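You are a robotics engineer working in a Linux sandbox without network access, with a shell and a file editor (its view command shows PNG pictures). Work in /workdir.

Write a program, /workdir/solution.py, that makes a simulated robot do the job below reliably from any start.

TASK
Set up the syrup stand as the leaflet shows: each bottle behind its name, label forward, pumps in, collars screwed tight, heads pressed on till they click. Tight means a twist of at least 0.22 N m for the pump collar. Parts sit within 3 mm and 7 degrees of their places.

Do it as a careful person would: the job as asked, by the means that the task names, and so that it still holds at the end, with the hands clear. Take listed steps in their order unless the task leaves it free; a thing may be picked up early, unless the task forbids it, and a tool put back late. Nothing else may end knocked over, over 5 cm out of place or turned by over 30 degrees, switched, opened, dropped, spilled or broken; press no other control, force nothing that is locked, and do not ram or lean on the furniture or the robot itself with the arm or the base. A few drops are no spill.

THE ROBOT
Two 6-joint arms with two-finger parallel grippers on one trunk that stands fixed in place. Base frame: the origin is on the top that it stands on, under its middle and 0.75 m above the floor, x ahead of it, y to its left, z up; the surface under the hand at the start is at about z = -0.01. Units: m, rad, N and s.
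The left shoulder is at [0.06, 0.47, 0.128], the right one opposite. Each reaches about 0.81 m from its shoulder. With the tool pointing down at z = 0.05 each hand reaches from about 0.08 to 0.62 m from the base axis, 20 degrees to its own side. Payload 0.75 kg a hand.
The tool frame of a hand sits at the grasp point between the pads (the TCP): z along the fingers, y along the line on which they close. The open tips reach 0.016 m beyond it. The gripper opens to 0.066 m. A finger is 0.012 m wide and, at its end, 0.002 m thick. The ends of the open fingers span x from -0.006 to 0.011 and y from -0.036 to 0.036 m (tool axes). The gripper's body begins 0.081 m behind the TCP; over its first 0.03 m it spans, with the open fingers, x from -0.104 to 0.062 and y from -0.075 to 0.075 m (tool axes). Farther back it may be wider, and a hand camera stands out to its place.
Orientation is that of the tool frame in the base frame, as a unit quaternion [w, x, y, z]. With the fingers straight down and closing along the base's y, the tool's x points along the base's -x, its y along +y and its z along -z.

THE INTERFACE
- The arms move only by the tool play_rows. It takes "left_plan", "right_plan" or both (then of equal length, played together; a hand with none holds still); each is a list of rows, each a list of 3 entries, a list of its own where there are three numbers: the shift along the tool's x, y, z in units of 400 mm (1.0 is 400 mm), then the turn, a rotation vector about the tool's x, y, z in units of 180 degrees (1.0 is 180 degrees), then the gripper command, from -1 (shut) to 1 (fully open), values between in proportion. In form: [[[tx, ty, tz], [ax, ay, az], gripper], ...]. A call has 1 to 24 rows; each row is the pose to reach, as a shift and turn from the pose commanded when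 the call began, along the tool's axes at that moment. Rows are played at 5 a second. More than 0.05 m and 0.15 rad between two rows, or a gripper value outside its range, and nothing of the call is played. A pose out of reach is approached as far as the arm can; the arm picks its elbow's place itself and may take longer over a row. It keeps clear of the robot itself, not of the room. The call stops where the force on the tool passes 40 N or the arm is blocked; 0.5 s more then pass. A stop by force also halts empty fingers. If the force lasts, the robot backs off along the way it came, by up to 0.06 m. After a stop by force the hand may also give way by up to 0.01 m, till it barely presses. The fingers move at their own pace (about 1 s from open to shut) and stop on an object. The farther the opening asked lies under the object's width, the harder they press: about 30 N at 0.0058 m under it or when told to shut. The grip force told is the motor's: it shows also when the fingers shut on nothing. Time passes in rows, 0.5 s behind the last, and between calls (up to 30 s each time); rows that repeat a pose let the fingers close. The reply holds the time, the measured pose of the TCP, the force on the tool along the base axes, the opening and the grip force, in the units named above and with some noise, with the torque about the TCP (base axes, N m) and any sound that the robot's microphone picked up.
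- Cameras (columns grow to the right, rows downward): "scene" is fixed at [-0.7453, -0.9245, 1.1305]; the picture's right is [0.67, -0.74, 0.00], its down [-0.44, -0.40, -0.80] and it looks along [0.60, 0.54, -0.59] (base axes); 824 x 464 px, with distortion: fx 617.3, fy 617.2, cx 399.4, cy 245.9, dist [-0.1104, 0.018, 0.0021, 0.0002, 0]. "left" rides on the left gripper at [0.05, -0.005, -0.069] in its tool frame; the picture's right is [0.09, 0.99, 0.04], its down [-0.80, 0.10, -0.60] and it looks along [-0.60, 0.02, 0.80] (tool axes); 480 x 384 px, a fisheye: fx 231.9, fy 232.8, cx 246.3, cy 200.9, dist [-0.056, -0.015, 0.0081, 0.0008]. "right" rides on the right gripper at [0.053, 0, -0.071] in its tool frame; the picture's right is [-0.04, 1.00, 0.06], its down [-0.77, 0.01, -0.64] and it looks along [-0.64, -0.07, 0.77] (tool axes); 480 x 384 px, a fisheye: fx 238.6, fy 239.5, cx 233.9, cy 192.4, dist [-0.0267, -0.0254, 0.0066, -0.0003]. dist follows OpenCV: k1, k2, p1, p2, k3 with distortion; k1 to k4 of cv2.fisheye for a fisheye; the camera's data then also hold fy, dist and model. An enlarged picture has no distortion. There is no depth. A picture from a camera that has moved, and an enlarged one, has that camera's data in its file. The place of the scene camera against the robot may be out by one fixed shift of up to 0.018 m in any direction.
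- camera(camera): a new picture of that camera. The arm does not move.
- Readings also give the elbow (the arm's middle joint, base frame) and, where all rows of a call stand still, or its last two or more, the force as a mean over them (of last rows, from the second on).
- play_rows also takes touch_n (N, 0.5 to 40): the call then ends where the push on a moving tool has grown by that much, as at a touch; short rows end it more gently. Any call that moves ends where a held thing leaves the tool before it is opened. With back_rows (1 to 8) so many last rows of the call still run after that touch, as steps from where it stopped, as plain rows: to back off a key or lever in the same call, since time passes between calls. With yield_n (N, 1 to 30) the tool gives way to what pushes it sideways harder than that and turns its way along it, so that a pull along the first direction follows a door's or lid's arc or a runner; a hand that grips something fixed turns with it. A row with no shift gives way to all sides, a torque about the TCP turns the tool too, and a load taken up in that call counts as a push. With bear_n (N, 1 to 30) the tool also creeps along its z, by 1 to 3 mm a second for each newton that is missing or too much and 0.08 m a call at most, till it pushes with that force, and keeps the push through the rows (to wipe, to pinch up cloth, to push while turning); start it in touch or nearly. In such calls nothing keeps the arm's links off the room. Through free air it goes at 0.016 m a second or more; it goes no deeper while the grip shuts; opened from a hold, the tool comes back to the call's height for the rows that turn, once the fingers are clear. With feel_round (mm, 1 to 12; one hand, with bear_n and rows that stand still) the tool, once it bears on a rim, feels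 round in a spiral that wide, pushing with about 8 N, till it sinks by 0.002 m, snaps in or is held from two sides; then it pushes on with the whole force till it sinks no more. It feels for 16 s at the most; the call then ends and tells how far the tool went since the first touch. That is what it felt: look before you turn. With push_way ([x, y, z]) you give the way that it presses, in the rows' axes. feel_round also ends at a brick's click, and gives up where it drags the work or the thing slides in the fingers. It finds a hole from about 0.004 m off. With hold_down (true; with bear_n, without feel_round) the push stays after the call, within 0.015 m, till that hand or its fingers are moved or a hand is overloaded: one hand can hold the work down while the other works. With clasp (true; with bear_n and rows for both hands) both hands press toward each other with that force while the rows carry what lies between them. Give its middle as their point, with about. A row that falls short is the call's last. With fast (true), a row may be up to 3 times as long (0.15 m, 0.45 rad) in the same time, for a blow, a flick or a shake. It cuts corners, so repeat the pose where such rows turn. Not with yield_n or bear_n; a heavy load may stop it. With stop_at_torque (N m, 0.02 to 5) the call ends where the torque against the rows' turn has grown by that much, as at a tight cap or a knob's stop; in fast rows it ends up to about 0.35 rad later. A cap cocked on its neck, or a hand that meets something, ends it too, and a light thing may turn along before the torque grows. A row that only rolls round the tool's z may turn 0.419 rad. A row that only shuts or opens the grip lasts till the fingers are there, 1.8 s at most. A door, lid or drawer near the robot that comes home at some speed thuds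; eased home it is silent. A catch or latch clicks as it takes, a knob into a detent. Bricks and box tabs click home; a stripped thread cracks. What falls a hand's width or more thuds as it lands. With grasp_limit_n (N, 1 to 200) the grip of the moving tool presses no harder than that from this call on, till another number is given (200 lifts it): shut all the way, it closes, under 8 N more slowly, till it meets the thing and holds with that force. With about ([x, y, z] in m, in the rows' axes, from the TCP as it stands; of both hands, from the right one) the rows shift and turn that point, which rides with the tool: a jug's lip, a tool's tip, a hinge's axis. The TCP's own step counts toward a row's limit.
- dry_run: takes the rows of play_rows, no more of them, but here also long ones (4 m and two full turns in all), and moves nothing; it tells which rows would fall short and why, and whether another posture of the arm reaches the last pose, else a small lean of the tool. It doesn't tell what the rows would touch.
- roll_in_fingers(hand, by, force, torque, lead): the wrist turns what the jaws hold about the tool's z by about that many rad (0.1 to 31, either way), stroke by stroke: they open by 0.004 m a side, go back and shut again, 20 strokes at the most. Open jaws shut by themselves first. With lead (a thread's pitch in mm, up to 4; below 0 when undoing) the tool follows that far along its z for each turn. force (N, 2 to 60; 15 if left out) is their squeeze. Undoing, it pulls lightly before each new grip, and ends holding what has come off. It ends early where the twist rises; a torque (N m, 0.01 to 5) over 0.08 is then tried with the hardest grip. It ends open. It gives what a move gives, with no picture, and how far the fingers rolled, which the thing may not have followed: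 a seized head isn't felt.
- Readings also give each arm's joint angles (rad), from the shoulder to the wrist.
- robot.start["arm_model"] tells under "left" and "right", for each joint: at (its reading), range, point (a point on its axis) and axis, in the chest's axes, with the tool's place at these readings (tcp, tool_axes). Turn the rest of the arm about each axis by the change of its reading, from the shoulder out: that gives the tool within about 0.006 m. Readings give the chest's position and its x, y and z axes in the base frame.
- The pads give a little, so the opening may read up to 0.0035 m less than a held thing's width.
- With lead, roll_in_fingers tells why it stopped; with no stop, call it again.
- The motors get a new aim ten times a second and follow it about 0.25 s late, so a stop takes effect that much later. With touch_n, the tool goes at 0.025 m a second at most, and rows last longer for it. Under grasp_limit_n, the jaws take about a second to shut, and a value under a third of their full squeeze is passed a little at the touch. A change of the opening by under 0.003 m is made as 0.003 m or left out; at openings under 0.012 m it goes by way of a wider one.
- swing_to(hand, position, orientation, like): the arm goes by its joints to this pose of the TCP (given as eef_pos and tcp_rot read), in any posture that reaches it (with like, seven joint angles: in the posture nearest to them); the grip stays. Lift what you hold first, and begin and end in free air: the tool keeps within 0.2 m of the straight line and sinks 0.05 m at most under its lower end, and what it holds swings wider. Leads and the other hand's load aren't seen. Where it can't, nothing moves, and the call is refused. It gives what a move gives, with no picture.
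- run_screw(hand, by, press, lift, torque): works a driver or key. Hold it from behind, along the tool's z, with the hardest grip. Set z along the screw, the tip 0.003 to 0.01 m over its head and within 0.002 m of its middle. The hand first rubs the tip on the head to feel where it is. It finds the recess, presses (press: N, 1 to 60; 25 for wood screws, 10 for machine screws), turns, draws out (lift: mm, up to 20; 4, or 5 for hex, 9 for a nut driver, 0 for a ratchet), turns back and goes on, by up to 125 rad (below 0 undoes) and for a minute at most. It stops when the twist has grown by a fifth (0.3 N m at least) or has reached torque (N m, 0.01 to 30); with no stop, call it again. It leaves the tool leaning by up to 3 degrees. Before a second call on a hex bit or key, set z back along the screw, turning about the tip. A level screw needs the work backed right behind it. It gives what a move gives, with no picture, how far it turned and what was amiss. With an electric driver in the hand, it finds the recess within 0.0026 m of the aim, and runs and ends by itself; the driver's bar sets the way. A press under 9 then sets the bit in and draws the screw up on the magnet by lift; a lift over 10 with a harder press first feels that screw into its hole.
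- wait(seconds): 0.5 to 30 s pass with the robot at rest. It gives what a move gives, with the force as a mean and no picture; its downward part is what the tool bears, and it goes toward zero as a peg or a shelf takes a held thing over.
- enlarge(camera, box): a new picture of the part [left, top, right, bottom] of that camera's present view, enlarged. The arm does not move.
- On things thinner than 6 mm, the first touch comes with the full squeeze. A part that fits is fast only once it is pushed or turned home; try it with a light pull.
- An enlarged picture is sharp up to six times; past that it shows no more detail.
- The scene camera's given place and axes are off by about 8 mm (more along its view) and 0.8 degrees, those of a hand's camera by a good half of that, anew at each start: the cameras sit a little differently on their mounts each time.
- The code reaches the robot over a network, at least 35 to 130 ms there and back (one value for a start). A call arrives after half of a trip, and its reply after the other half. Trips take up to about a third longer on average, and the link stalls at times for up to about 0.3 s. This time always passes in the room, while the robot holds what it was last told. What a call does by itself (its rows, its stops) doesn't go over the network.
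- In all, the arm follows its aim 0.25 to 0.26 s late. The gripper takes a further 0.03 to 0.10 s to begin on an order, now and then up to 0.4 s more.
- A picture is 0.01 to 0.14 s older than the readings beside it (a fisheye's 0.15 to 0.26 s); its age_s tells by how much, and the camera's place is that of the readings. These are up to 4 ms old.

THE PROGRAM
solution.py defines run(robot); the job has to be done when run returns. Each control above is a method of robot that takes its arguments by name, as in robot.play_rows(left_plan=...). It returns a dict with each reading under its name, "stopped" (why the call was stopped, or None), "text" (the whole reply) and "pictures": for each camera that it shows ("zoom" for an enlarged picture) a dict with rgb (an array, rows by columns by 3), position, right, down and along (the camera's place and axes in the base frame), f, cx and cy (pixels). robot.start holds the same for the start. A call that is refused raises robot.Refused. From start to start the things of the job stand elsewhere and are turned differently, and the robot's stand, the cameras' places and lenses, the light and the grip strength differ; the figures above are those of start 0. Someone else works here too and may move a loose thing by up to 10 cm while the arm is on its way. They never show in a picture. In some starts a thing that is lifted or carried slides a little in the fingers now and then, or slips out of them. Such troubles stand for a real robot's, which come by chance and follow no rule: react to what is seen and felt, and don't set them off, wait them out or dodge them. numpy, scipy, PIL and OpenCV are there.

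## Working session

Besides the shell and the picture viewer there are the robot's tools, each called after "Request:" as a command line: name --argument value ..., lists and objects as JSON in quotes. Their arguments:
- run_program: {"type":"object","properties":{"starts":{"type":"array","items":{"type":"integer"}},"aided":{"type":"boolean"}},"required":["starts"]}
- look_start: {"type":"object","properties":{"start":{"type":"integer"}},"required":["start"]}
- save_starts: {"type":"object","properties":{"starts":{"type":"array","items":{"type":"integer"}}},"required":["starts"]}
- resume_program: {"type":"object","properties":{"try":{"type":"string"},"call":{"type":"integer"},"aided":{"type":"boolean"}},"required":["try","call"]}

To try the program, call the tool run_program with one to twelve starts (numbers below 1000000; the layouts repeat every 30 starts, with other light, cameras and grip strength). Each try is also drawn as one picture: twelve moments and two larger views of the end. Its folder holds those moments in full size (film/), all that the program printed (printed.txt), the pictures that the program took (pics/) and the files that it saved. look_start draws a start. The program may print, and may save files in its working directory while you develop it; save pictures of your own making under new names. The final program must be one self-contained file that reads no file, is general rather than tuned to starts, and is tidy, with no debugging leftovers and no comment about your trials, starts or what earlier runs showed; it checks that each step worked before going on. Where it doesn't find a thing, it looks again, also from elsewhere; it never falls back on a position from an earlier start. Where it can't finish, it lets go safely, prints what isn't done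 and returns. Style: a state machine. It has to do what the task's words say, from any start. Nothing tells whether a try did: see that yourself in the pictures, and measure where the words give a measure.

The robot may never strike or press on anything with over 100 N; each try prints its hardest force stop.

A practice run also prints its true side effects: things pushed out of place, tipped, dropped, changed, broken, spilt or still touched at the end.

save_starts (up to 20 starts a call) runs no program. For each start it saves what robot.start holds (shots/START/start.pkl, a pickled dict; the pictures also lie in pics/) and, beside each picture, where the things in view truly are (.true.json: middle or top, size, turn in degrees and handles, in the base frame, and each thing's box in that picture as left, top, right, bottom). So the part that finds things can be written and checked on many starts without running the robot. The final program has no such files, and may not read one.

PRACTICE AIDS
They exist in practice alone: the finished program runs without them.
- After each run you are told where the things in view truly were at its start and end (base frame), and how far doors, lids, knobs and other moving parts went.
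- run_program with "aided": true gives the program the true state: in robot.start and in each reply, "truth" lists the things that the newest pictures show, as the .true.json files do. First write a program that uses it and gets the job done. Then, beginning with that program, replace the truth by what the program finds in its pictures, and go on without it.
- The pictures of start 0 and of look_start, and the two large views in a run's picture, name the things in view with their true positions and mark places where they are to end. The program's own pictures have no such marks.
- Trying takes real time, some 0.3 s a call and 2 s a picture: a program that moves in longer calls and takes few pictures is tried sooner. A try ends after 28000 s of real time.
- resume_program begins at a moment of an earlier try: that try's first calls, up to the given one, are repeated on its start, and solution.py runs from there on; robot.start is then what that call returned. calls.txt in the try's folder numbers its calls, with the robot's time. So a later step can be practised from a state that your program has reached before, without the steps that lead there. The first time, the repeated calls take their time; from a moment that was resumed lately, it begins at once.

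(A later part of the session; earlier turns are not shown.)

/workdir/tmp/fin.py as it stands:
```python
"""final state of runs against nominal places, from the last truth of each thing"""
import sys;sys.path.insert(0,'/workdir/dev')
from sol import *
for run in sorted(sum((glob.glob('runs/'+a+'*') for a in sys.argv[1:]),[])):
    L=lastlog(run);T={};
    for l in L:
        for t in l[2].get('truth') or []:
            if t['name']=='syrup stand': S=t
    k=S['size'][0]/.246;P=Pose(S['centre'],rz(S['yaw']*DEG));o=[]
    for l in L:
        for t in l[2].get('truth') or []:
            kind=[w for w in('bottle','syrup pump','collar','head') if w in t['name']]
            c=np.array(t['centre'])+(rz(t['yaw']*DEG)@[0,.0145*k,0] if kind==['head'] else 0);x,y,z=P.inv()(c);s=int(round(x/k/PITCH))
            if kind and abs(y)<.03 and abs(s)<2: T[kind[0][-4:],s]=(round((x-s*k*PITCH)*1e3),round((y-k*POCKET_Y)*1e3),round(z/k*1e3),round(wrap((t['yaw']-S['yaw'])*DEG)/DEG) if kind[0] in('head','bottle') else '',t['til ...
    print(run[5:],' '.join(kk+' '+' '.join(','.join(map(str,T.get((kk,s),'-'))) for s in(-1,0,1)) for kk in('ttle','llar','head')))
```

Request:
run_program --starts '[44,45,46,47,48,49,50,51,52,53,54,55]' --aided true

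```text
start 44: the program ran to its end; ended at 1648 s after 918 calls; force stops 0; side effects: none; picture: runs/033_start44/film.png
truly, at the start (base frame, m): vanilla syrup bottle middle [0.279, 0.323, 0.051], turned -82.0 degrees; syrup pump middle [0.292, -0.367, 0.077], turned 6.0 degrees; cherry syrup bottle middle [0.413, 0.114, 0.051], turned -105.0 degrees; syrup pump middle [0.343, -0.35, 0.077], turned -60.0 degrees; mint syrup bottle middle [0.222, 0.125, 0.051], turned -81.0 degrees; syrup pump middle [0.395, -0.334, 0.077], turned -30.0 degrees; pump collar middle [0.208, 0.034, -0.001], turned -95.0 degrees; pump head middle [0.274, -0.004, 0.001], turned 17.0 degrees; pump collar middle [0.195, -0.217, -0.001], turned 103.0 degrees; pump head middle [0.23, -0.149, 0.001], turned -91.0 degrees; pump collar middle [0.284, -0.064, -0.001], turned -109.0 degrees; pump head middle [0.309, -0.256, 0.001], turned -175.0 degrees; pump holder middle [0.343, -0.35, 0.05], turned 18.0 degrees; syrup stand middle [0.393, -0.078, 0.007], turned -98.0 degrees; syrup stand leaflet middle [0.581, -0.067, 0.123], turned -99.0 degrees; wooden hopper lid middle [0.376, 0.355, 0.001], turned -65.0 degrees
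truly, at the end (base frame, m): vanilla syrup bottle middle [0.412, -0.006, 0.063], turned -98.0 degrees; syrup pump middle [0.411, -0.011, 0.091], turned 38.0 degrees; cherry syrup bottle middle [0.401, -0.079, 0.06], turned -99.0 degrees; syrup pump middle [0.401, -0.08, 0.089], turned -71.0 degrees; mint syrup bottle middle [0.39, -0.158, 0.06], turned -100.0 degrees; syrup pump middle [0.39, -0.158, 0.089], turned -103.0 degrees; pump collar middle [0.411, -0.015, 0.119], turned 15.0 degrees; pump head middle [0.274, -0.003, 0.001], turned 16.0 degrees; pump collar middle [0.401, -0.079, 0.117], turned -75.0 degrees; pump head middle [0.232, -0.151, 0.001], turned -91.0 degrees; pump collar middle [0.39, -0.158, 0.117], turned 4.0 degrees; pump head middle [0.395, -0.024, 0.164], turned -83.0 degrees; pump holder middle [0.344, -0.35, 0.05], turned 18.0 degrees; copper grounds spout middle [0.298, 0.494, 0.012], turned -94.0 degrees; timer knob middle [0.349, 0.444, 0.0], turned -153.0 degrees; wooden hopper lid middle [0.376, 0.355, 0.001], turned -65.0 degrees
213 the left arm was stopped: stopped in row 9 (left hand): the held thing left the tool; the 
640 the head is not seen in its place
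794 the pump is not where it was
806 the pump is not where it was
844 the pump is not where it was
854 the pump is not where it was
864 the pump is not where it was
Not done: head 1, head 2, head 3. Last trouble: the pump is not where it was.

start 45: the program ran to its end; ended at 1305 s after 781 calls; force stops 0; side effects: none; picture: runs/033_start45/film.png
truly, at the start (base frame, m): vanilla syrup bottle middle [0.286, 0.268, 0.056], turned 66.0 degrees; syrup pump middle [0.215, -0.253, 0.082], turned -27.0 degrees; cherry syrup bottle middle [0.395, 0.342, 0.056], turned -107.0 degrees; syrup pump middle [0.266, -0.236, 0.082], turned -131.0 degrees; mint syrup bottle middle [0.365, 0.212, 0.056], turned -106.0 degrees; syrup pump middle [0.317, -0.219, 0.082], turned -95.0 degrees; pump collar middle [0.218, 0.076, 0.005], turned 67.0 degrees; pump head middle [0.42, -0.13, 0.007], turned -81.0 degrees; pump collar middle [0.298, -0.046, 0.005], turned -64.0 degrees; pump head middle [0.231, -0.144, 0.007], turned 20.0 degrees; pump collar middle [0.3, 0.085, 0.005], turned -73.0 degrees; pump head middle [0.263, 0.139, 0.007], turned 16.0 degrees; syrup stand middle [0.396, 0.039, 0.012], turned -86.0 degrees; pump holder middle [0.266, -0.236, 0.055], turned 18.0 degrees; syrup stand leaflet middle [0.609, -0.015, 0.129], turned -82.0 degrees; wooden hopper lid middle [0.291, 0.455, 0.007], turned -82.0 degrees
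truly, at the end (base frame, m): vanilla syrup bottle middle [0.399, 0.121, 0.066], turned -86.0 degrees; syrup pump middle [0.403, 0.041, 0.094], turned 17.0 degrees; cherry syrup bottle middle [0.404, 0.041, 0.066], turned -87.0 degrees; syrup pump middle [0.409, -0.041, 0.094], turned -127.0 degrees; mint syrup bottle middle [0.409, -0.041, 0.066], turned -86.0 degrees; syrup pump middle [0.399, 0.121, 0.094], turned 162.0 degrees; pump collar middle [0.399, 0.121, 0.122], turned -119.0 degrees; pump head middle [0.389, 0.04, 0.169], turned -86.0 degrees; pump collar middle [0.404, 0.041, 0.122], turned 133.0 degrees; pump head middle [0.394, -0.042, 0.169], turned -86.0 degrees; pump collar middle [0.409, -0.041, 0.122], turned 144.0 degrees; pump head middle [0.384, 0.12, 0.169], turned -86.0 degrees; copper grounds spout middle [0.244, 0.521, 0.015], turned -129.0 degrees; wooden hopper lid middle [0.291, 0.455, 0.007], turned -82.0 degrees; pump holder middle [0.267, -0.236, 0.055], turned 18.0 degrees; finger guard middle [0.38, 0.468, 0.01], turned -138.0 degrees
629 the head is not where it was
The syrup stand is set up.

start 46: the program ran to its end; ended at 1629 s after 975 calls; force stops 0; side effects: none; picture: runs/033_start46/film.png
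truly, at the start (base frame, m): vanilla syrup bottle middle [0.303, 0.315, 0.058], turned 87.0 degrees; syrup pump middle [0.343, -0.26, 0.084], turned -66.0 degrees; cherry syrup bottle middle [0.385, 0.211, 0.058], turned -93.0 degrees; syrup pump middle [0.394, -0.275, 0.084], turned 157.0 degrees; mint syrup bottle middle [0.199, 0.146, 0.058], turned -70.0 degrees; syrup pump middle [0.445, -0.291, 0.084], turned 65.0 degrees; pump collar middle [0.187, -0.148, 0.007], turned 57.0 degrees; pump head middle [0.317, -0.042, 0.01], turned 89.0 degrees; pump collar middle [0.282, 0.077, 0.007], turned -80.0 degrees; pump head middle [0.243, -0.058, 0.01], turned -65.0 degrees; pump collar middle [0.282, 0.003, 0.007], turned -102.0 degrees; pump head middle [0.29, 0.149, 0.01], turned -28.0 degrees; syrup stand middle [0.417, 0.025, 0.015], turned -91.0 degrees; pump holder middle [0.394, -0.275, 0.057], turned -17.0 degrees; syrup stand leaflet middle [0.607, 0.166, 0.132], turned -89.0 degrees; wooden hopper lid middle [0.318, 0.423, 0.009], turned -54.0 degrees
truly, at the end (base frame, m): vanilla syrup bottle middle [0.428, 0.104, 0.068], turned -93.0 degrees; syrup pump middle [0.425, 0.025, 0.095], turned -8.0 degrees; cherry syrup bottle middle [0.425, 0.025, 0.068], turned -91.0 degrees; syrup pump middle [0.424, -0.054, 0.095], turned -168.0 degrees; mint syrup bottle middle [0.424, -0.054, 0.068], turned -92.0 degrees; syrup pump middle [0.428, 0.104, 0.095], turned 49.0 degrees; pump collar middle [0.424, -0.054, 0.123], turned -5.0 degrees; pump head middle [0.41, -0.054, 0.169], turned -92.0 degrees; pump collar middle [0.428, 0.104, 0.123], turned 100.0 degrees; pump head middle [0.413, 0.104, 0.169], turned -90.0 degrees; pump collar middle [0.425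, 0.025, 0.123], turned -142.0 degrees; pump head middle [0.411, 0.025, 0.169], turned -91.0 degrees; timer knob middle [0.259, 0.47, 0.008], turned -79.0 degrees; wooden hopper lid middle [0.318, 0.423, 0.009], turned -54.0 degrees; rubber bellows middle [0.316, 0.54, 0.017], turned -60.0 degrees; copper grounds spout middle [0.224, 0.57, 0.018], turned -123.0 degrees
671 the head is not on the pump
685 the head is not on the pump
699 the head is not on the pump
772 the head is not seen in its place
972 no head can be brought to its place
974 no head can be brought to its place
974 no head can be brought to its place
974 no head can be brought to its place
974 no head can be brought to its place
974 no head can be brought to its place
Not done: head 2. Last trouble: no head can be brought to its place.

start 47: the program ran to its end; ended at 1195 s after 733 calls; force stops 0; side effects: none; picture: runs/033_start47/film.png
truly, at the start (base frame, m): vanilla syrup bottle middle [0.455, 0.284, 0.053], turned -57.0 degrees; syrup pump middle [0.375, -0.312, 0.079], turned -45.0 degrees; cherry syrup bottle middle [0.329, 0.191, 0.053], turned -94.0 degrees; syrup pump middle [0.427, -0.315, 0.079], turned 61.0 degrees; mint syrup bottle middle [0.413, 0.204, 0.053], turned -97.0 degrees; syrup pump middle [0.48, -0.319, 0.079], turned 4.0 degrees; pump collar middle [0.186, 0.031, 0.003], turned -95.0 degrees; pump head middle [0.279, -0.058, 0.005], turned -101.0 degrees; pump collar middle [0.295, 0.122, 0.003], turned -104.0 degrees; pump head middle [0.228, -0.122, 0.005], turned -84.0 degrees; pump collar middle [0.221, -0.182, 0.003], turned -97.0 degrees; pump head middle [0.298, 0.055, 0.005], turned 0.0 degrees; syrup stand middle [0.398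, -0.004, 0.01], turned -90.0 degrees; pump holder middle [0.427, -0.315, 0.052], turned -4.0 degrees; syrup stand leaflet middle [0.576, 0.029, 0.127], turned -91.0 degrees; wooden hopper lid middle [0.313, 0.422, 0.005], turned -103.0 degrees
truly, at the end (base frame, m): vanilla syrup bottle middle [0.405, 0.076, 0.063], turned -90.0 degrees; syrup pump middle [0.405, -0.003, 0.091], turned 17.0 degrees; cherry syrup bottle middle [0.405, -0.003, 0.063], turned -90.0 degrees; syrup pump middle [0.406, -0.083, 0.091], turned 92.0 degrees; mint syrup bottle middle [0.406, -0.083, 0.063], turned -91.0 degrees; syrup pump middle [0.405, 0.077, 0.091], turned -51.0 degrees; pump collar middle [0.405, 0.076, 0.118], turned -175.0 degrees; pump head middle [0.391, 0.077, 0.164], turned -90.0 degrees; pump collar middle [0.406, -0.083, 0.118], turned -168.0 degrees; pump head middle [0.392, -0.083, 0.164], turned -90.0 degrees; pump collar middle [0.405, -0.003, 0.118], turned -55.0 degrees; pump head middle [0.391, -0.003, 0.164], turned -90.0 degrees; timer knob middle [0.247, 0.452, 0.003], turned -60.0 degrees; wooden hopper lid middle [0.313, 0.422, 0.005], turned -103.0 degrees; copper grounds spout middle [0.222, 0.533, 0.013], turned -55.0 degrees; rubber bellows middle [0.352, 0.522, 0.012], turned -108.0 degrees
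The syrup stand is set up.

start 48: the program ran to its end; ended at 1238 s after 736 calls; force stops 0; side effects: none; picture: runs/033_start48/film.png
truly, at the start (base frame, m): vanilla syrup bottle middle [0.16, 0.012, 0.049], turned -105.0 degrees; syrup pump middle [0.486, -0.428, 0.075], turned 58.0 degrees; cherry syrup bottle middle [0.359, 0.033, 0.049], turned -64.0 degrees; syrup pump middle [0.537, -0.437, 0.075], turned 179.0 degrees; mint syrup bottle middle [0.25, 0.154, 0.049], turned -48.0 degrees; syrup pump middle [0.589, -0.445, 0.075], turned -52.0 degrees; pump collar middle [0.212, -0.162, -0.001], turned -70.0 degrees; pump head middle [0.243, -0.249, 0.002], turned -20.0 degrees; pump collar middle [0.318, -0.095, -0.001], turned -103.0 degrees; pump head middle [0.301, -0.15, 0.002], turned -96.0 degrees; pump collar middle [0.334, -0.206, -0.001], turned 157.0 degrees; pump head middle [0.321, -0.367, 0.002], turned -69.0 degrees; coffee grinder base middle [0.318, 0.561, 0.065], turned -112.0 degrees; bean hopper middle [0.388, 0.404, 0.017], turned -86.0 degrees; rubber bellows middle [0.265, 0.387, 0.01], turned -82.0 degrees; pump holder middle [0.537, -0.437, 0.048], turned -9.0 degrees
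truly, at the end (base frame, m): vanilla syrup bottle middle [0.412, -0.057, 0.059], turned -81.0 degrees; syrup pump middle [0.412, -0.058, 0.086], turned 120.0 degrees; cherry syrup bottle middle [0.427, -0.134, 0.059], turned -80.0 degrees; syrup pump middle [0.427, -0.135, 0.086], turned 169.0 degrees; mint syrup bottle middle [0.443, -0.209, 0.059], turned -81.0 degrees; syrup pump middle [0.443, -0.209, 0.086], turned -94.0 degrees; pump collar middle [0.412, -0.057, 0.114], turned 17.0 degrees; pump head middle [0.413, -0.137, 0.159], turned -80.0 degrees; pump collar middle [0.443, -0.209, 0.114], turned 17.0 degrees; pump head middle [0.398, -0.061, 0.159], turned -79.0 degrees; pump collar middle [0.427, -0.134, 0.114], turned -127.0 degrees; pump head middle [0.429, -0.213, 0.159], turned -76.0 degrees; rubber bellows middle [0.265, 0.387, 0.01], turned -82.0 degrees; copper grounds spout middle [0.18, 0.37, 0.009], turned -50.0 degrees; coffee grinder base middle [0.318, 0.561, 0.065], turned -112.0 degrees; bean hopper middle [0.388, 0.404, 0.017], turned -86.0 degrees
The syrup stand is set up.

start 49: the program ran to its end; ended at 1287 s after 750 calls; force stops 0; side effects: none; picture: runs/033_start49/film.png
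truly, at the start (base frame, m): vanilla syrup bottle middle [0.357, 0.309, 0.048], turned -161.0 degrees; syrup pump middle [0.361, -0.247, 0.073], turned -17.0 degrees; cherry syrup bottle middle [0.284, 0.223, 0.048], turned -79.0 degrees; syrup pump middle [0.41, -0.266, 0.073], turned 173.0 degrees; mint syrup bottle middle [0.459, 0.215, 0.048], turned -91.0 degrees; syrup pump middle [0.458, -0.285, 0.073], turned -175.0 degrees; pump collar middle [0.327, 0.131, -0.002], turned -85.0 degrees; pump head middle [0.312, 0.008, 0.0], turned -100.0 degrees; pump collar middle [0.288, 0.07, -0.002], turned -81.0 degrees; pump head middle [0.232, -0.083, 0.0], turned -106.0 degrees; pump collar middle [0.28, -0.036, -0.002], turned -85.0 degrees; pump head middle [0.226, -0.183, 0.0], turned -95.0 degrees; pump holder middle [0.41, -0.266, 0.047], turned -21.0 degrees; syrup stand middle [0.411, -0.017, 0.005], turned -94.0 degrees; wooden hopper lid middle [0.347, 0.421, 0.0], turned -49.0 degrees; finger guard middle [0.442, 0.414, 0.004], turned -130.0 degrees
truly, at the end (base frame, m): vanilla syrup bottle middle [0.426, 0.06, 0.057], turned -96.0 degrees; syrup pump middle [0.426, 0.06, 0.085], turned 85.0 degrees; cherry syrup bottle middle [0.419, -0.017, 0.057], turned -95.0 degrees; syrup pump middle [0.419, -0.017, 0.085], turned -128.0 degrees; mint syrup bottle middle [0.413, -0.093, 0.057], turned -94.0 degrees; syrup pump middle [0.412, -0.094, 0.085], turned -144.0 degrees; pump collar middle [0.413, -0.093, 0.112], turned -92.0 degrees; pump head middle [0.404, -0.016, 0.157], turned -93.0 degrees; pump collar middle [0.419, -0.017, 0.112], turned 24.0 degrees; pump head middle [0.411, 0.062, 0.157], turned -94.0 degrees; pump collar middle [0.426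, 0.06, 0.112], turned 8.0 degrees; pump head middle [0.398, -0.093, 0.157], turned -94.0 degrees; timer knob middle [0.219, 0.471, 0.0], turned -70.0 degrees; copper grounds spout middle [0.216, 0.536, 0.011], turned -51.0 degrees; wooden hopper lid middle [0.347, 0.421, 0.0], turned -49.0 degrees; rubber bellows middle [0.356, 0.533, 0.009], turned -92.0 degrees
447 the collar can't be made out in the fingers
467 the collar can't be made out in the fingers
568 the collar is not where it was
The syrup stand is set up.

start 50: the program ran to its end; ended at 1261 s after 717 calls; force stops 0; side effects: none; picture: runs/033_start50/film.png
truly, at the start (base frame, m): vanilla syrup bottle middle [0.313, 0.145, 0.052], turned -22.0 degrees; syrup pump middle [0.149, -0.303, 0.078], turned -66.0 degrees; cherry syrup bottle middle [0.211, 0.228, 0.052], turned -94.0 degrees; syrup pump middle [0.197, -0.328, 0.078], turned 7.0 degrees; mint syrup bottle middle [0.313, 0.224, 0.052], turned -98.0 degrees; syrup pump middle [0.245, -0.352, 0.078], turned 84.0 degrees; pump collar middle [0.161, 0.167, 0.001], turned 80.0 degrees; pump head middle [0.097, 0.094, 0.003], turned 3.0 degrees; pump collar middle [0.109, -0.057, 0.001], turned -100.0 degrees; pump head middle [0.174, -0.231, 0.003], turned -83.0 degrees; pump collar middle [0.163, 0.092, 0.001], turned -76.0 degrees; pump head middle [0.108, -0.165, 0.003], turned -148.0 degrees; syrup stand leaflet middle [0.485, 0.067, 0.125], turned -102.0 degrees; syrup stand middle [0.249, -0.033, 0.008], turned -96.0 degrees; pump holder middle [0.197, -0.328, 0.051], turned -27.0 degrees; finger guard middle [0.389, 0.389, 0.006], turned -145.0 degrees
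truly, at the end (base frame, m): vanilla syrup bottle middle [0.268, 0.046, 0.062], turned -97.0 degrees; syrup pump middle [0.268, 0.047, 0.09], turned 0.0 degrees; cherry syrup bottle middle [0.258, -0.034, 0.062], turned -99.0 degrees; syrup pump middle [0.259, -0.035, 0.09], turned 25.0 degrees; mint syrup bottle middle [0.25, -0.114, 0.062], turned -98.0 degrees; syrup pump middle [0.25, -0.114, 0.09], turned 70.0 degrees; pump collar middle [0.268, 0.046, 0.118], turned -44.0 degrees; pump head middle [0.253, 0.048, 0.165], turned -96.0 degrees; pump collar middle [0.258, -0.034, 0.118], turned 149.0 degrees; pump head middle [0.235, -0.113, 0.165], turned -96.0 degrees; pump collar middle [0.25, -0.114, 0.118], turned 143.0 degrees; pump head middle [0.244, -0.033, 0.165], turned -96.0 degrees; pump holder middle [0.197, -0.328, 0.051], turned -27.0 degrees; wooden hopper lid middle [0.293, 0.403, 0.002], turned -57.0 degrees; rubber bellows middle [0.314, 0.529, 0.008], turned -103.0 degrees; copper grounds spout middle [0.226, 0.577, 0.013], turned -106.0 degrees
The syrup stand is set up.

start 51: the program ran to its end; ended at 1292 s after 790 calls; force stops 0; side effects: none; picture: runs/033_start51/film.png
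truly, at the start (base frame, m): vanilla syrup bottle middle [0.452, 0.139, 0.056], turned -162.0 degrees; syrup pump middle [0.247, -0.4, 0.082], turned 24.0 degrees; cherry syrup bottle middle [0.318, 0.24, 0.056], turned -77.0 degrees; syrup pump middle [0.294, -0.375, 0.082], turned 117.0 degrees; mint syrup bottle middle [0.2, 0.09, 0.056], turned -81.0 degrees; syrup pump middle [0.34, -0.351, 0.082], turned -95.0 degrees; pump collar middle [0.364, 0.076, 0.006], turned -72.0 degrees; pump head middle [0.267, -0.136, 0.008], turned -85.0 degrees; pump collar middle [0.258, -0.004, 0.006], turned -92.0 degrees; pump head middle [0.18, -0.142, 0.008], turned -85.0 degrees; pump collar middle [0.259, -0.067, 0.006], turned 159.0 degrees; pump head middle [0.301, -0.207, 0.008], turned -129.0 degrees; pump holder middle [0.294, -0.375, 0.055], turned 28.0 degrees; syrup stand middle [0.396, -0.092, 0.013], turned -89.0 degrees; syrup stand leaflet middle [0.57, -0.164, 0.13], turned -89.0 degrees; wooden hopper lid middle [0.322, 0.321, 0.008], turned -115.0 degrees
truly, at the end (base frame, m): vanilla syrup bottle middle [0.403, -0.013, 0.066], turned -89.0 degrees; cherry syrup bottle middle [0.404, -0.093, 0.066], turned -89.0 degrees; mint syrup bottle middle [0.406, -0.17, 0.066], turned -91.0 degrees; syrup pump middle [0.406, -0.17, 0.094], turned -167.0 degrees; pump collar middle [0.406, -0.17, 0.122], turned 103.0 degrees; pump head middle [0.391, -0.171, 0.168], turned -88.0 degrees; pump collar middle [0.404, -0.093, 0.122], turned 158.0 degrees; pump head middle [0.39, -0.094, 0.168], turned -88.0 degrees; pump collar middle [0.403, -0.013, 0.122], turned 5.0 degrees; pump head middle [0.388, -0.014, 0.168], turned -88.0 degrees; pump holder middle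 [0.294, -0.375, 0.055], turned 28.0 degrees; copper grounds spout middle [0.208, 0.508, 0.018], turned -59.0 degrees; rubber bellows middle [0.319, 0.457, 0.014], turned -89.0 degrees; timer knob middle [0.273, 0.371, 0.007], turned -123.0 degrees; wooden hopper lid middle [0.322, 0.321, 0.008], turned -115.0 degrees; bean hopper middle [0.404, 0.463, 0.022], turned -89.0 degrees
The syrup stand is set up.

start 52: the program ran to its end; ended at 1238 s after 752 calls; force stops 0; side effects: none; picture: runs/033_start52/film.png
truly, at the start (base frame, m): vanilla syrup bottle middle [0.294, 0.2, 0.048], turned -102.0 degrees; syrup pump middle [0.247, -0.352, 0.073], turned 54.0 degrees; cherry syrup bottle middle [0.428, 0.138, 0.048], turned -134.0 degrees; syrup pump middle [0.293, -0.373, 0.073], turned -114.0 degrees; mint syrup bottle middle [0.122, 0.039, 0.048], turned -115.0 degrees; syrup pump middle [0.34, -0.394, 0.073], turned -179.0 degrees; pump collar middle [0.357, 0.073, 0.0], turned -98.0 degrees; pump head middle [0.28, -0.084, 0.002], turned 34.0 degrees; pump collar middle [0.268, -0.011, 0.0], turned -99.0 degrees; pump head middle [0.26, -0.151, 0.002], turned -63.0 degrees; pump collar middle [0.218, -0.086, 0.0], turned -54.0 degrees; pump head middle [0.143, -0.237, 0.002], turned -116.0 degrees; syrup stand middle [0.373, -0.092, 0.006], turned -94.0 degrees; syrup stand leaflet middle [0.591, -0.085, 0.124], turned -93.0 degrees; pump holder middle [0.293, -0.373, 0.047], turned -24.0 degrees; wooden hopper lid middle [0.341, 0.328, 0.002], turned -54.0 degrees
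truly, at the end (base frame, m): vanilla syrup bottle middle [0.386, -0.016, 0.057], turned -94.0 degrees; syrup pump middle [0.385, -0.016, 0.084], turned 104.0 degrees; cherry syrup bottle middle [0.381, -0.091, 0.057], turned -95.0 degrees; syrup pump middle [0.381, -0.091, 0.084], turned -95.0 degrees; mint syrup bottle middle [0.377, -0.168, 0.057], turned -96.0 degrees; syrup pump middle [0.377, -0.168, 0.084], turned 157.0 degrees; pump collar middle [0.377, -0.168, 0.111], turned 114.0 degrees; pump head middle [0.367, -0.09, 0.155], turned -94.0 degrees; pump collar middle [0.381, -0.091, 0.111], turned 116.0 degrees; pump head middle [0.363, -0.167, 0.155], turned -94.0 degrees; pump collar middle [0.386, -0.016, 0.111], turned -60.0 degrees; pump head middle [0.372, -0.015, 0.155], turned -94.0 degrees; pump holder middle [0.293, -0.372, 0.047], turned -24.0 degrees; copper grounds spout middle [0.247, 0.456, 0.011], turned -123.0 degrees; timer knob middle [0.194, 0.386, 0.0], turned -40.0 degrees; rubber bellows middle [0.386, 0.47, 0.008], turned -85.0 degrees
360 the collar is not where it was
The syrup stand is set up.

start 53: the program ran to its end; ended at 1211 s after 727 calls; force stops 2, the hardest at 40 N; side effects: none; picture: runs/033_start53/film.png
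truly, at the start (base frame, m): vanilla syrup bottle middle [0.245, 0.226, 0.047], turned 35.0 degrees; syrup pump middle [0.253, -0.377, 0.073], turned -38.0 degrees; cherry syrup bottle middle [0.292, 0.133, 0.047], turned -96.0 degrees; syrup pump middle [0.303, -0.39, 0.073], turned 75.0 degrees; mint syrup bottle middle [0.401, 0.157, 0.047], turned -113.0 degrees; syrup pump middle [0.353, -0.403, 0.073], turned -69.0 degrees; pump collar middle [0.276, 0.043, -0.002], turned -106.0 degrees; pump head middle [0.173, -0.013, 0.0], turned -27.0 degrees; pump collar middle [0.249, 0.003, -0.002], turned -101.0 degrees; pump head middle [0.261, -0.14, 0.0], turned -101.0 degrees; pump collar middle [0.236, -0.068, -0.002], turned -28.0 degrees; pump head middle [0.289, -0.303, 0.0], turned -76.0 degrees; syrup stand leaflet middle [0.531, -0.137, 0.123], turned -99.0 degrees; pump holder middle [0.303, -0.39, 0.046], turned -15.0 degrees; syrup stand middle [0.366, -0.087, 0.005], turned -97.0 degrees; wooden hopper lid middle [0.376, 0.333, 0.0], turned -62.0 degrees
truly, at the end (base frame, m): vanilla syrup bottle middle [0.383, -0.012, 0.057], turned -97.0 degrees; syrup pump middle [0.383, -0.012, 0.084], turned -1.0 degrees; cherry syrup bottle middle [0.374, -0.088, 0.057], turned -99.0 degrees; syrup pump middle [0.374, -0.088, 0.084], turned 65.0 degrees; mint syrup bottle middle [0.364, -0.165, 0.057], turned -99.0 degrees; syrup pump middle [0.365, -0.165, 0.084], turned -107.0 degrees; pump collar middle [0.374, -0.088, 0.111], turned -85.0 degrees; pump head middle [0.369, -0.01, 0.156], turned -97.0 degrees; pump collar middle [0.364, -0.165, 0.111], turned -96.0 degrees; pump head middle [0.36, -0.087, 0.156], turned -97.0 degrees; pump collar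 middle [0.383, -0.012, 0.111], turned 54.0 degrees; pump head middle [0.351, -0.163, 0.156], turned -97.0 degrees; pump holder middle [0.303, -0.39, 0.046], turned -15.0 degrees; copper grounds spout middle [0.232, 0.505, 0.008], turned -80.0 degrees; rubber bellows middle [0.365, 0.438, 0.006], turned -107.0 degrees; timer knob middle [0.323, 0.377, -0.001], turned -122.0 degrees
186 the right arm was stopped: stopped in row 7 (right hand): the arm was blocked; the command
188 the right arm was stopped: stopped in row 7 (right hand): the force on the tool passed its
190 the right arm was stopped: stopped in row 7 (right hand): the force on the tool passed its
The syrup stand is set up.

start 54: the program ran to its end; ended at 1263 s after 760 calls; force stops 0; side effects: none; picture: runs/033_start54/film.png
truly, at the start (base frame, m): vanilla syrup bottle middle [0.182, 0.01, 0.051], turned -76.0 degrees; syrup pump middle [0.286, -0.348, 0.077], turned 150.0 degrees; cherry syrup bottle middle [0.403, 0.164, 0.051], turned -105.0 degrees; syrup pump middle [0.334, -0.367, 0.077], turned 112.0 degrees; mint syrup bottle middle [0.21, 0.271, 0.051], turned -48.0 degrees; syrup pump middle [0.382, -0.387, 0.077], turned 146.0 degrees; pump collar middle [0.325, -0.232, 0.001], turned -127.0 degrees; pump head middle [0.213, -0.065, 0.003], turned -99.0 degrees; pump collar middle [0.28, 0.06, 0.001], turned -117.0 degrees; pump head middle [0.223, -0.155, 0.003], turned -65.0 degrees; pump collar middle [0.274, 0.006, 0.001], turned -5.0 degrees; pump head middle [0.324, 0.156, 0.003], turned 175.0 degrees; pump holder middle [0.334, -0.367, 0.05], turned -22.0 degrees; bean hopper middle [0.39, 0.483, 0.017], turned -91.0 degrees; rubber bellows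 middle [0.306, 0.513, 0.011], turned -134.0 degrees; copper grounds spout middle [0.28, 0.446, 0.012], turned -120.0 degrees
truly, at the end (base frame, m): vanilla syrup bottle middle [0.388, 0.004, 0.061], turned -94.0 degrees; cherry syrup bottle middle [0.384, -0.074, 0.061], turned -95.0 degrees; syrup pump middle [0.384, -0.074, 0.088], turned 145.0 degrees; mint syrup bottle middle [0.38, -0.152, 0.061], turned -94.0 degrees; syrup pump middle [0.379, -0.152, 0.088], turned 119.0 degrees; pump collar middle [0.384, -0.074, 0.116], turned -126.0 degrees; pump head middle [0.365, -0.152, 0.161], turned -92.0 degrees; pump collar middle [0.388, 0.004, 0.116], turned -128.0 degrees; pump head middle [0.369, -0.074, 0.161], turned -93.0 degrees; pump collar middle [0.38, -0.152, 0.116], turned 53.0 degrees; pump head middle [0.374, 0.005, 0.161], turned -93.0 degrees; pump holder middle [0.334, -0.367, 0.05], turned -22.0 degrees; copper grounds spout middle [0.28, 0.446, 0.012], turned -120.0 degrees; timer knob middle [0.23, 0.377, 0.002], turned -75.0 degrees; rubber bellows middle [0.306, 0.513, 0.011], turned -134.0 degrees; wooden hopper lid middle [0.312, 0.357, 0.003], turned -103.0 degrees
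555 the collar is not where it was
The syrup stand is set up.

start 55: the program ran to its end; ended at 1227 s after 701 calls; force stops 0; side effects: none; picture: runs/033_start55/film.png
truly, at the start (base frame, m): vanilla syrup bottle middle [0.359, 0.169, 0.055], turned -44.0 degrees; syrup pump middle [0.133, -0.287, 0.082], turned 89.0 degrees; cherry syrup bottle middle [0.274, 0.183, 0.055], turned -111.0 degrees; syrup pump middle [0.187, -0.295, 0.082], turned 5.0 degrees; mint syrup bottle middle [0.39, 0.283, 0.055], turned -114.0 degrees; syrup pump middle [0.241, -0.304, 0.082], turned -25.0 degrees; pump collar middle [0.122, 0.117, 0.003], turned -96.0 degrees; pump head middle [0.102, -0.107, 0.005], turned -80.0 degrees; pump collar middle [0.204, 0.057, 0.003], turned -124.0 degrees; pump head middle [0.171, -0.17, 0.005], turned -74.0 degrees; pump collar middle [0.13, -0.001, 0.003], turned -127.0 degrees; pump head middle [0.048, -0.178, 0.005], turned -127.0 degrees; syrup stand leaflet middle [0.493, -0.028, 0.127], turned -94.0 degrees; syrup stand middle [0.291, -0.056, 0.011], turned -97.0 degrees; pump holder middle [0.187, -0.295, 0.054], turned -9.0 degrees; wooden hopper lid middle [0.312, 0.373, 0.005], turned -101.0 degrees
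truly, at the end (base frame, m): vanilla syrup bottle middle [0.309, 0.024, 0.065], turned -99.0 degrees; syrup pump middle [0.31, 0.023, 0.094], turned 134.0 degrees; cherry syrup bottle middle [0.299, -0.057, 0.065], turned -99.0 degrees; syrup pump middle [0.3, -0.057, 0.094], turned 5.0 degrees; mint syrup bottle middle [0.29, -0.138, 0.065], turned -100.0 degrees; syrup pump middle [0.29, -0.138, 0.094], turned -54.0 degrees; pump collar middle [0.309, 0.024, 0.123], turned -76.0 degrees; pump head middle [0.285, -0.055, 0.17], turned -98.0 degrees; pump collar middle [0.29, -0.138, 0.123], turned -104.0 degrees; pump head middle [0.276, -0.137, 0.17], turned -96.0 degrees; pump collar middle [0.299, -0.057, 0.123], turned -127.0 degrees; pump head middle [0.295, 0.025, 0.171], turned -97.0 degrees; timer knob middle [0.242, 0.428, 0.003], turned -125.0 degrees; pump holder middle [0.187, -0.295, 0.054], turned -9.0 degrees; rubber bellows middle [0.331, 0.495, 0.013], turned -75.0 degrees; wooden hopper lid middle [0.312, 0.373, 0.005], turned -101.0 degrees
493 the collar is not where it was
The syrup stand is set up.
```

```bash
cd /workdir; python3 tmp/fin.py 033; ./rng runs/033_start44 200 300 200 | head -70
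```

```text
033_start44 ttle 6,0,55,0,9 0,-1,52,-1,0 0,-1,52,-2,0 llar 15,0,110,,9 0,-1,108,,0 0,-1,108,,0 head 22,0,154,15,12 -37,12,210,-12,0 -
033_start45 ttle -2,0,53,0,0 -1,-1,53,-1,0 1,-1,53,0,0 llar -2,0,108,,0 -1,-1,108,,0 1,-1,108,,0 head -2,0,154,0,0 -1,-1,154,0,3 1,-2,154,0,2
033_start46 ttle -1,1,53,-2,0 0,-1,53,0,0 1,0,53,-1,0 llar -1,1,108,,0 0,-1,108,,0 1,0,108,,0 head -1,0,154,1,0 0,0,154,0,2 1,0,154,-1,1
033_start47 ttle -1,-2,53,0,0 0,-2,53,0,0 2,-1,53,-1,0 llar -1,-2,108,,0 0,-2,108,,0 2,-1,108,,0 head -2,-1,154,0,0 0,-1,154,0,2 2,0,154,0,0
033_start48 ttle -1,-1,53,-2,0 1,-1,53,-1,0 0,1,53,-2,0 llar -1,-1,108,,0 1,-1,108,,0 0,1,108,,0 head 0,-1,154,0,1 1,-1,154,-1,1 1,1,154,3,1
033_start49 ttle -1,1,53,-2,0 -1,-1,53,-1,0 -1,-1,53,0,0 llar -1,1,109,,0 -1,-1,109,,0 -1,-1,109,,0 head -2,0,155,0,1 -1,-1,155,1,3 0,-2,155,0,2
033_start50 ttle -1,0,53,0,0 0,0,53,-2,0 1,2,53,-1,0 llar -1,0,108,,0 0,0,108,,0 1,2,108,,0 head -2,0,154,1,0 0,1,154,1,0 2,2,154,1,0
033_start51 ttle -1,0,53,0,0 1,-1,53,0,0 0,0,53,-2,0 llar -1,0,109,,0 1,-1,109,,0 0,0,109,,0 head 0,-1,154,1,1 2,0,154,1,0 0,-1,154,1,1
033_start52 ttle -1,-1,53,0,0 -1,0,53,-1,0 1,1,53,-2,0 llar -1,-1,109,,0 -1,0,109,,0 1,1,109,,0 head -1,-1,155,0,1 -1,0,155,0,1 1,1,155,0,0
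033_start53 ttle 0,-1,53,0,0 0,0,53,-2,0 2,-1,53,-2,0 llar 0,-1,109,,0 0,0,109,,0 2,-1,109,,0 head -1,-1,155,0,1 1,0,155,0,1 1,0,155,0,0
033_start54 ttle -1,-1,54,-1,0 0,-1,54,-2,0 1,-1,54,-1,0 llar -1,-1,109,,0 0,-1,109,,0 1,-1,109,,0 head -2,0,155,0,0 0,-1,155,0,1 1,-1,155,1,1
033_start55 ttle -1,-1,52,-2,0 0,-1,52,-2,0 1,0,52,-3,0 llar -1,-1,108,,0 0,-1,108,,0 1,0,108,,0 head 0,0,155,0,0 0,0,154,-1,1 1,1,154,1,1awk: fatal: cannot open file `/workdir/runs/runs/033_start44/out.txt' for reading: No such file or directory
```

```bash
cd /workdir && ./rng runs/033_start53 170 200 220; echo; ./rng runs/033_start46 630 790 200 | head -70
```

```text
awk: fatal: cannot open file `/workdir/runs/runs/033_start53/out.txt' for reading: No such file or directory
awk: fatal: cannot open file `/workdir/runs/runs/033_start46/out.txt' for reading: No such file or directory
```

```bash
cd /workdir && ./rng 033_start44 200 290 200 | head -50; echo; ./rng 033_start53 170 196 220
```

```text
[201] CHECK 201 30 358.2
[202] measure cherry bottle True .85 68 d [.9 .1 -.6 -.5 -.3 .1] at [396.5 -80.4 1.1] -98.5 ([.401, -.08, .06], -98.0, 0, [.001, .12])
[202] ACCEPT cherry bottle 1 [-.3 -1.5 .7 -.7 -.2 .1] ([.401, -.08, .06], -98.0, 0, [.001, .12])
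[202] TAKE 202 vanilla bottle 0 .73 left [-82. 15. .] -99
[205] measure vanilla bottle True .93 116 d [-.2 .4 1.2 -.1 . -.2] at [276.3 324. -8.6] -82.3 ([.279, .323, .051], -82.0, 0, [-.009, .11])
[211] hold vanilla bottle .98 .98 d [. -.3 .2 -.2 .1 .] gap .0509 24.5 at [275.5 325.2 8.7] -82.1 .3 ([.278, .324, .068], -82.0, 0, [.009, .128])
[211] PLACE 211 31 371.4
[212] TEXT play_rows ['stopped in row 9 (left hand): the held thing left the tool; the commanded pose is now the measured o']
[213] RECOVER 213 the left arm was stopped: stopped in row 9 (left hand): the held thing left the tool; the commanded pose is now the measured one 31 375.2
[219] measure vanilla bottle True .92 154 d [-1.4 -7.4 -1. .1 -. 1.1] at [274.9 316.7 -9.6] -81.2 ([.278, .316, .051], -81.0, 0, [-.009, .11])
[219] TAKE 219 vanilla bottle 0 .86 left [-81. 25. .] -99
[222] measure vanilla bottle True .92 111 d [. -.7 .9 -.3 -. -.2] at [274.9 316. -8.8] -81.4 ([.278, .316, .051], -81.0, 0, [-.009, .11])
[228] hold vanilla bottle .97 .97 d [.5 -.3 .4 -.2 .1 .1] gap .0509 23.7 at [275. 318.3 8.5] -81.1 .3 ([.278, .317, .068], -81.0, 1, [.008, .128])
[228] PLACE 228 32 398.0
[232] hold vanilla bottle .84 .84 d [-.2 .1 .3 .1 .1 -.] gap .0509 23.9 at [408.7 .9 36.9] -98.4 .2 ([.414, .001, .097], -98.0, 0, [.037, .157])
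[233] measure stand True .93 56 d [.5 -. .4 -.2 -.1 .3] at [388.3 -77.7 23.2] -98.2 ([.393, -.078, .007], -98.0, 0, [-.009, .022])
[238] lower 3 left -.0 [. . . -.2 -.2 .1] [1. -1. -1.] ([.414, .001, .076], -98.0, 0, [.016, .136])
[245] lower 7 left 9.4 [-.5 1.9 -9.4 .6 -.2 -.1] [5. -3. 11.] ([.414, .0, .06], -98.0, 0, [.001, .12])
[248] CHECK 248 33 425.8
[249] measure vanilla bottle True .88 75 d [.3 1. 1. -.2 -.1 -.1] at [409.7 -. 1.5] -98.2 ([.414, .0, .06], -98.0, 0, [.001, .12])
[249] ACCEPT vanilla bottle 0 [.8 -.8 .6 -.3 .2 -.] ([.414, .0, .06], -98.0, 0, [.001, .12])
[249] TAKE 249 pump 0 .81 right [18. 30. .] 52
[253] measure pump True .9 138 d [.5 -.7 -.4 . -.3 -.] at [284.4 -366. 3.2] 18.0 ([.292, -.367, .077], 6.0, 0, [.003, .152])
[260] hold pump .81 .84 d [-.7 .1 .7 .1 .5 -.] gap .0144 24.1 at [284.9 -366.3 63.5] 17.7 .2 ([.344, -.35, .077], -60.0, 0, [.003, .152])
[261] PLACE 261 35 447.5
[265] hold pump .86 .86 d [. . -. . -.1 -.] gap .0144 23.8 at [410.5 -2. 130.9] 51.6 .4 ([.416, -.001, .204], 41.0, 1, [.13, .279])
[282] lower 13 left 10.5 [-1.6 -2.2 -10.5 -1.2 1.1 -.2] [2. 1. 11.] ([.415, .001, .089], 41.0, 0, [.014, .164])
[285] CHECK 285 36 483.8
[286] measure pump True .88 135 d [-3.5 -3.3 .3 .2 -.2 -.] at [409.3 .4 15.9] 52.0 ([.414, .0, .089], 39.0, 0, [.014, .163])
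[286] ACCEPT pump 0 [-.3 .3 1. -.2 -.3 150.2] ([.414, .0, .089], 39.0, 0, [.014, .163])
[286] TAKE 286 pump 1 1.02 right [18. 20. .] 7
[289] measure pump True .89 134 d [.3 . -.2 . -.1 -.] at [335.6 -349.8 3.7] 18.0 ([.344, -.35, .077], -60.0, 0, [.003, .152])

[172] CHECK 172 26 310.2
[173] measure cherry bottle True .88 76 d [-.2 -.2 .8 .5 -.2 .3] at [368.7 -91.4 .7] -96.7 ([.374, -.087, .057], -96.0, 0, [.0, .114])
[173] ACCEPT cherry bottle 1 [.3 1.5 .9 .8 .1 .5] ([.374, -.087, .057], -96.0, 0, [.0, .114])
[173] TAKE 173 mint bottle 2 .26 right [67. 45. -.] 83
[176] measure mint bottle True .84 65 d [-3.8 1.6 2.5 .7 .1 -.2] at [395.2 153.7 -9.2] -113.1 ([.401, .157, .047], -113.0, 0, [-.01, .105])
[184] hold mint bottle .86 .86 d [.4 .5 -.4 .1 -.1 -.1] gap .0484 32.5 at [395.9 152.7 1.9] -113.1 .2 ([.401, .157, .058], -113.0, 0, [.001, .116])
[184] PLACE 184 27 325.1
[185] TEXT play_rows ['stopped in row 7 (right hand): the arm was blocked; the commanded pose is now the measured one']
[186] RECOVER 186 the right arm was stopped: stopped in row 7 (right hand): the arm was blocked; the commanded pose is now the measured one 27 328.5
[186] PLACE 186 27 328.5
[187] TEXT play_rows ['stopped in row 7 (right hand): the force on the tool passed its limit at 40 N (the readings are from']
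[188] RECOVER 188 the right arm was stopped: stopped in row 7 (right hand): the force on the tool passed its limit at 40 N (the readings are from after the stop); the commanded pose is now the measured one 27 331.2
[188] PLACE 188 27 331.2
[189] TEXT play_rows ['stopped in row 7 (right hand): the force on the tool passed its limit at 40 N (the readings are from']
[190] RECOVER 190 the right arm was stopped: stopped in row 7 (right hand): the force on the tool passed its limit at 40 N (the readings are from after the stop); the commanded pose is now the measured one 27 334.0
[193] hold mint bottle .92 .92 d [-.2 -.2 .3 -.1 .1 .1] gap .0484 31.9 at [394.1 154. 21.9] -112.8 .6 ([.4, .158, .079], -112.0, 0, [.021, .136])
```

```bash
cd /workdir && ./rng 033_start46 640 790 170 | head -60
```

```text
[642] measure head True .91 72 d [.7 -2.4 -.5 -.1 -.1 -.] at [253.8 -54.5 2.6] -65.0 ([.243, -.058, .01], -65.0, 0, [-.001, .02])
[648] hold head .95 .95 d [.3 -.3 -.7 -.1 -.6 -.7] gap .0232 33.2 at [253.5 -54.2 19.] -64.6 .7 ([.242, -.057, .026], -65.0, 0, [.015, .036])
[648] PLACE 648 61 1114.4
[651] measure pump True .88 85 d [.9 .7 2.3 -.2 -.6 .] at [425.9 101.4 29.3] -30.6 ([.428, .103, .095], 49.0, 0, [.022, .169])
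[653] hold head .87 .87 d [-.1 .1 .3 -.2 -1. -.6] gap .0232 33.2 at [424.9 101.4 186.7] -90.5 1.1 ([.414, .104, .193], -91.0, 1, [.183, .204])
[658] lower 3 left .6 [-.4 .5 -.6 .6 .6 .2] [5. -7. 7.] ([.414, .104, .177], -92.0, 1, [.166, .188])
[665] press False [.6 -. 2. .6 .5 .3] [14, 14, 16, 15, 20]
[668] PRESS 668 63 1141.3
[671] measure head False .75 63 d [.1 . -3.1 -.9 -2. .8] at [424.7 101.9 166.5] -90.3 ([.413, .104, .173], -90.0, 3, [.161, .184])
[671] RECOVER 671 the head is not on the pump 64 1145.5
[676] measure stand True 1.0 115 d [-.7 .4 .4 .2 .3 -.1] at [413.9 23.4 35.3] -91.2 ([.417, .025, .015], -91.0, 0, [-.001, .03])
[678] measure head False .6 46 d [.3 -. -5.2 -.3 -.3 -2.4] at [425. 101.8 164.9] -93.6 ([.413, .104, .173], -90.0, 3, [.161, .184])
[681] measure head True .88 66 d [-.8 .5 -4.4 -.3 -.5 1.3] at [424. 102.3 165.7] -89.9 ([.413, .104, .173], -90.0, 3, [.161, .184])
[681] PRESS 681 65 1158.9
[685] measure head False .7 59 d [-.2 .1 -3.7 -1.1 -1.7 .9] at [424.5 102. 166.4] -90.3 ([.413, .104, .173], -90.0, 3, [.161, .184])
[685] RECOVER 685 the head is not on the pump 65 1168.4
[690] measure stand True 1.0 100 d [.3 -.3 -. -. . -.] at [414.2 23.2 35.3] -91.2 ([.417, .025, .015], -91.0, 0, [-.001, .03])
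[692] measure head False .61 47 d [. -. -6.5 -.1 -.1 -2.9] at [425.1 101.6 163.6] -94.1 ([.413, .104, .173], -90.0, 3, [.161, .184])
[695] measure head True .91 67 d [-1.4 .2 -3.5 -.5 -.2 1.1] at [423.7 101.8 166.6] -90.2 ([.413, .104, .173], -90.0, 3, [.161, .184])
[695] PRESS 695 66 1181.6
[699] measure head False .68 56 d [-.6 .4 -3.4 -1.8 -1.9 1.] at [424.5 102. 166.6] -90.2 ([.413, .104, .173], -90.0, 3, [.161, .184])
[699] RECOVER 699 the head is not on the pump 66 1189.5
[702] measure stand True 1.0 99 d [.3 -.1 -.1 -. -. -.] at [414.6 23. 35.2] -91.2 ([.417, .025, .015], -91.0, 0, [-.001, .03])
[704] measure head False .65 51 d [-.4 .3 -5.1 . -.1 .1] at [424.9 101.8 164.9] -91.2 ([.413, .104, .173], -90.0, 3, [.161, .184])
[707] measure head True .88 65 d [-1.6 .3 -3.8 -.2 -.1 1.1] at [423.7 101.9 166.2] -90.1 ([.413, .104, .173], -90.0, 3, [.161, .184])
[707] PRESS 707 67 1200.7
[711] measure head True .77 62 d [-.7 .2 -3.8 -1.5 -1.8 .4] at [424.6 101.8 166.2] -90.8 ([.413, .104, .173], -90.0, 3, [.161, .184])
[724] lower 6 left 7.3 [-.5 .2 -7.3 .7 .8 -.1] [7. -7. 9.] 
[732] TEXT play_rows ['heard: snap']
[732] press True [-.6 . -3.1 1.2 1.3 -.1] [18, 16, 24, 19, 28]
[735] CHECK 735 68 1237.6
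[736] measure head True .76 60 d [-.4 .3 -1.9 -.1 -.1 .5] at [424.9 101.8 162.5] -90.8 ([.413, .104, .169], -90.0, 1, [.159, .18])
[736] ACCEPT head 0 [-.4 .3 -1.9 -.1 -.1 .5] ([.413, .104, .169], -90.0, 1, [.159, .18])
[736] TAKE 736 head 1 .77 left [32. 30. -.] -31
[740] measure head True .87 65 d [-.5 .1 -.1 .5 -.3 .3] at [293.4 159.1 2.] -27.8 ([.29, .149, .01], -28.0, 0, [-.001, .02])
[748] hold head 1.0 1.0 d [-.2 -.3 .3 -.3 -.7 -.4] gap .0232 32.8 at [292.1 161.3 19.6] -27.1 1.0 ([.288, .151, .027], -27.0, 1, [.016, .038])
[748] PLACE 748 69 1255.5
[752] measure pump True .84 87 d [-.4 1.1 .2 -.3 -.1 -.] at [423.6 23.5 27.8] 44.0 ([.426, .025, .095], -9.0, 0, [.022, .169])
[754] hold head .93 .93 d [-.1 -.1 .1 .1 -.2 .1] gap .0232 33.4 at [422.9 24.1 185.4] -91.2 .4 ([.411, .027, .192], -91.0, 1, [.182, .203])
[761] lower 5 left .3 [.3 .3 -.3 .1 -.2 .1] [2. -3. 8.] ([.41, .026, .174], -91.0, 4, [.162, .187])
[768] TEXT play_rows ['heard: snap']
[768] press True [.3 .2 -1. .6 .2 .4] [10, 14, 14, 16, 20]
[771] PRESS 771 70 1284.2
[771] CHECK 771 70 1284.2
[772] measure head False .71 53 d [.6 -.4 1.6 -.4 -.2 -1.5] at [422.5 23.7 163.9] -92.7 ([.411, .026, .169], -91.0, 4, [.157, .181])
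[772] RECOVER 772 the head is not seen in its place 70 1284.2
[777] measure stand True 1.0 107 d [-.2 .2 -.3 -. .1 -.] at [414.4 23.2 34.9] -91.2 ([.417, .025, .015], -91.0, 0, [-.001, .03])
[777] SEARCH 777 70 1289.5
[782] measure head False .02 2 d [-15.6 .3 -.1 . -. 12.] at [466.4 -77.7 3.5] 60.0 ([.317, -.042, .01], 89.0, 0, [-.001, .02])
[784] measure head False .02 2 d [-11.2 -7.2 -.1 . . -16.] at [470.8 -85.2 3.6] 32.0 ([.317, -.042, .01], 89.0, 0, [-.001, .02])
[787] measure head False .07 2 d [-11.9 -11.5 .1 . -. -.] at [456.1 30.5 3.7] -108.0 ([.317, -.042, .01], 89.0, 0, [-.001, .02])
[789] measure head False .35 18 d [-9.6 4.5 -. .1 . -15.2] at [458.4 46.5 3.6] -123.2 ([.317, -.042, .01], 89.0, 0, [-.001, .02])
```

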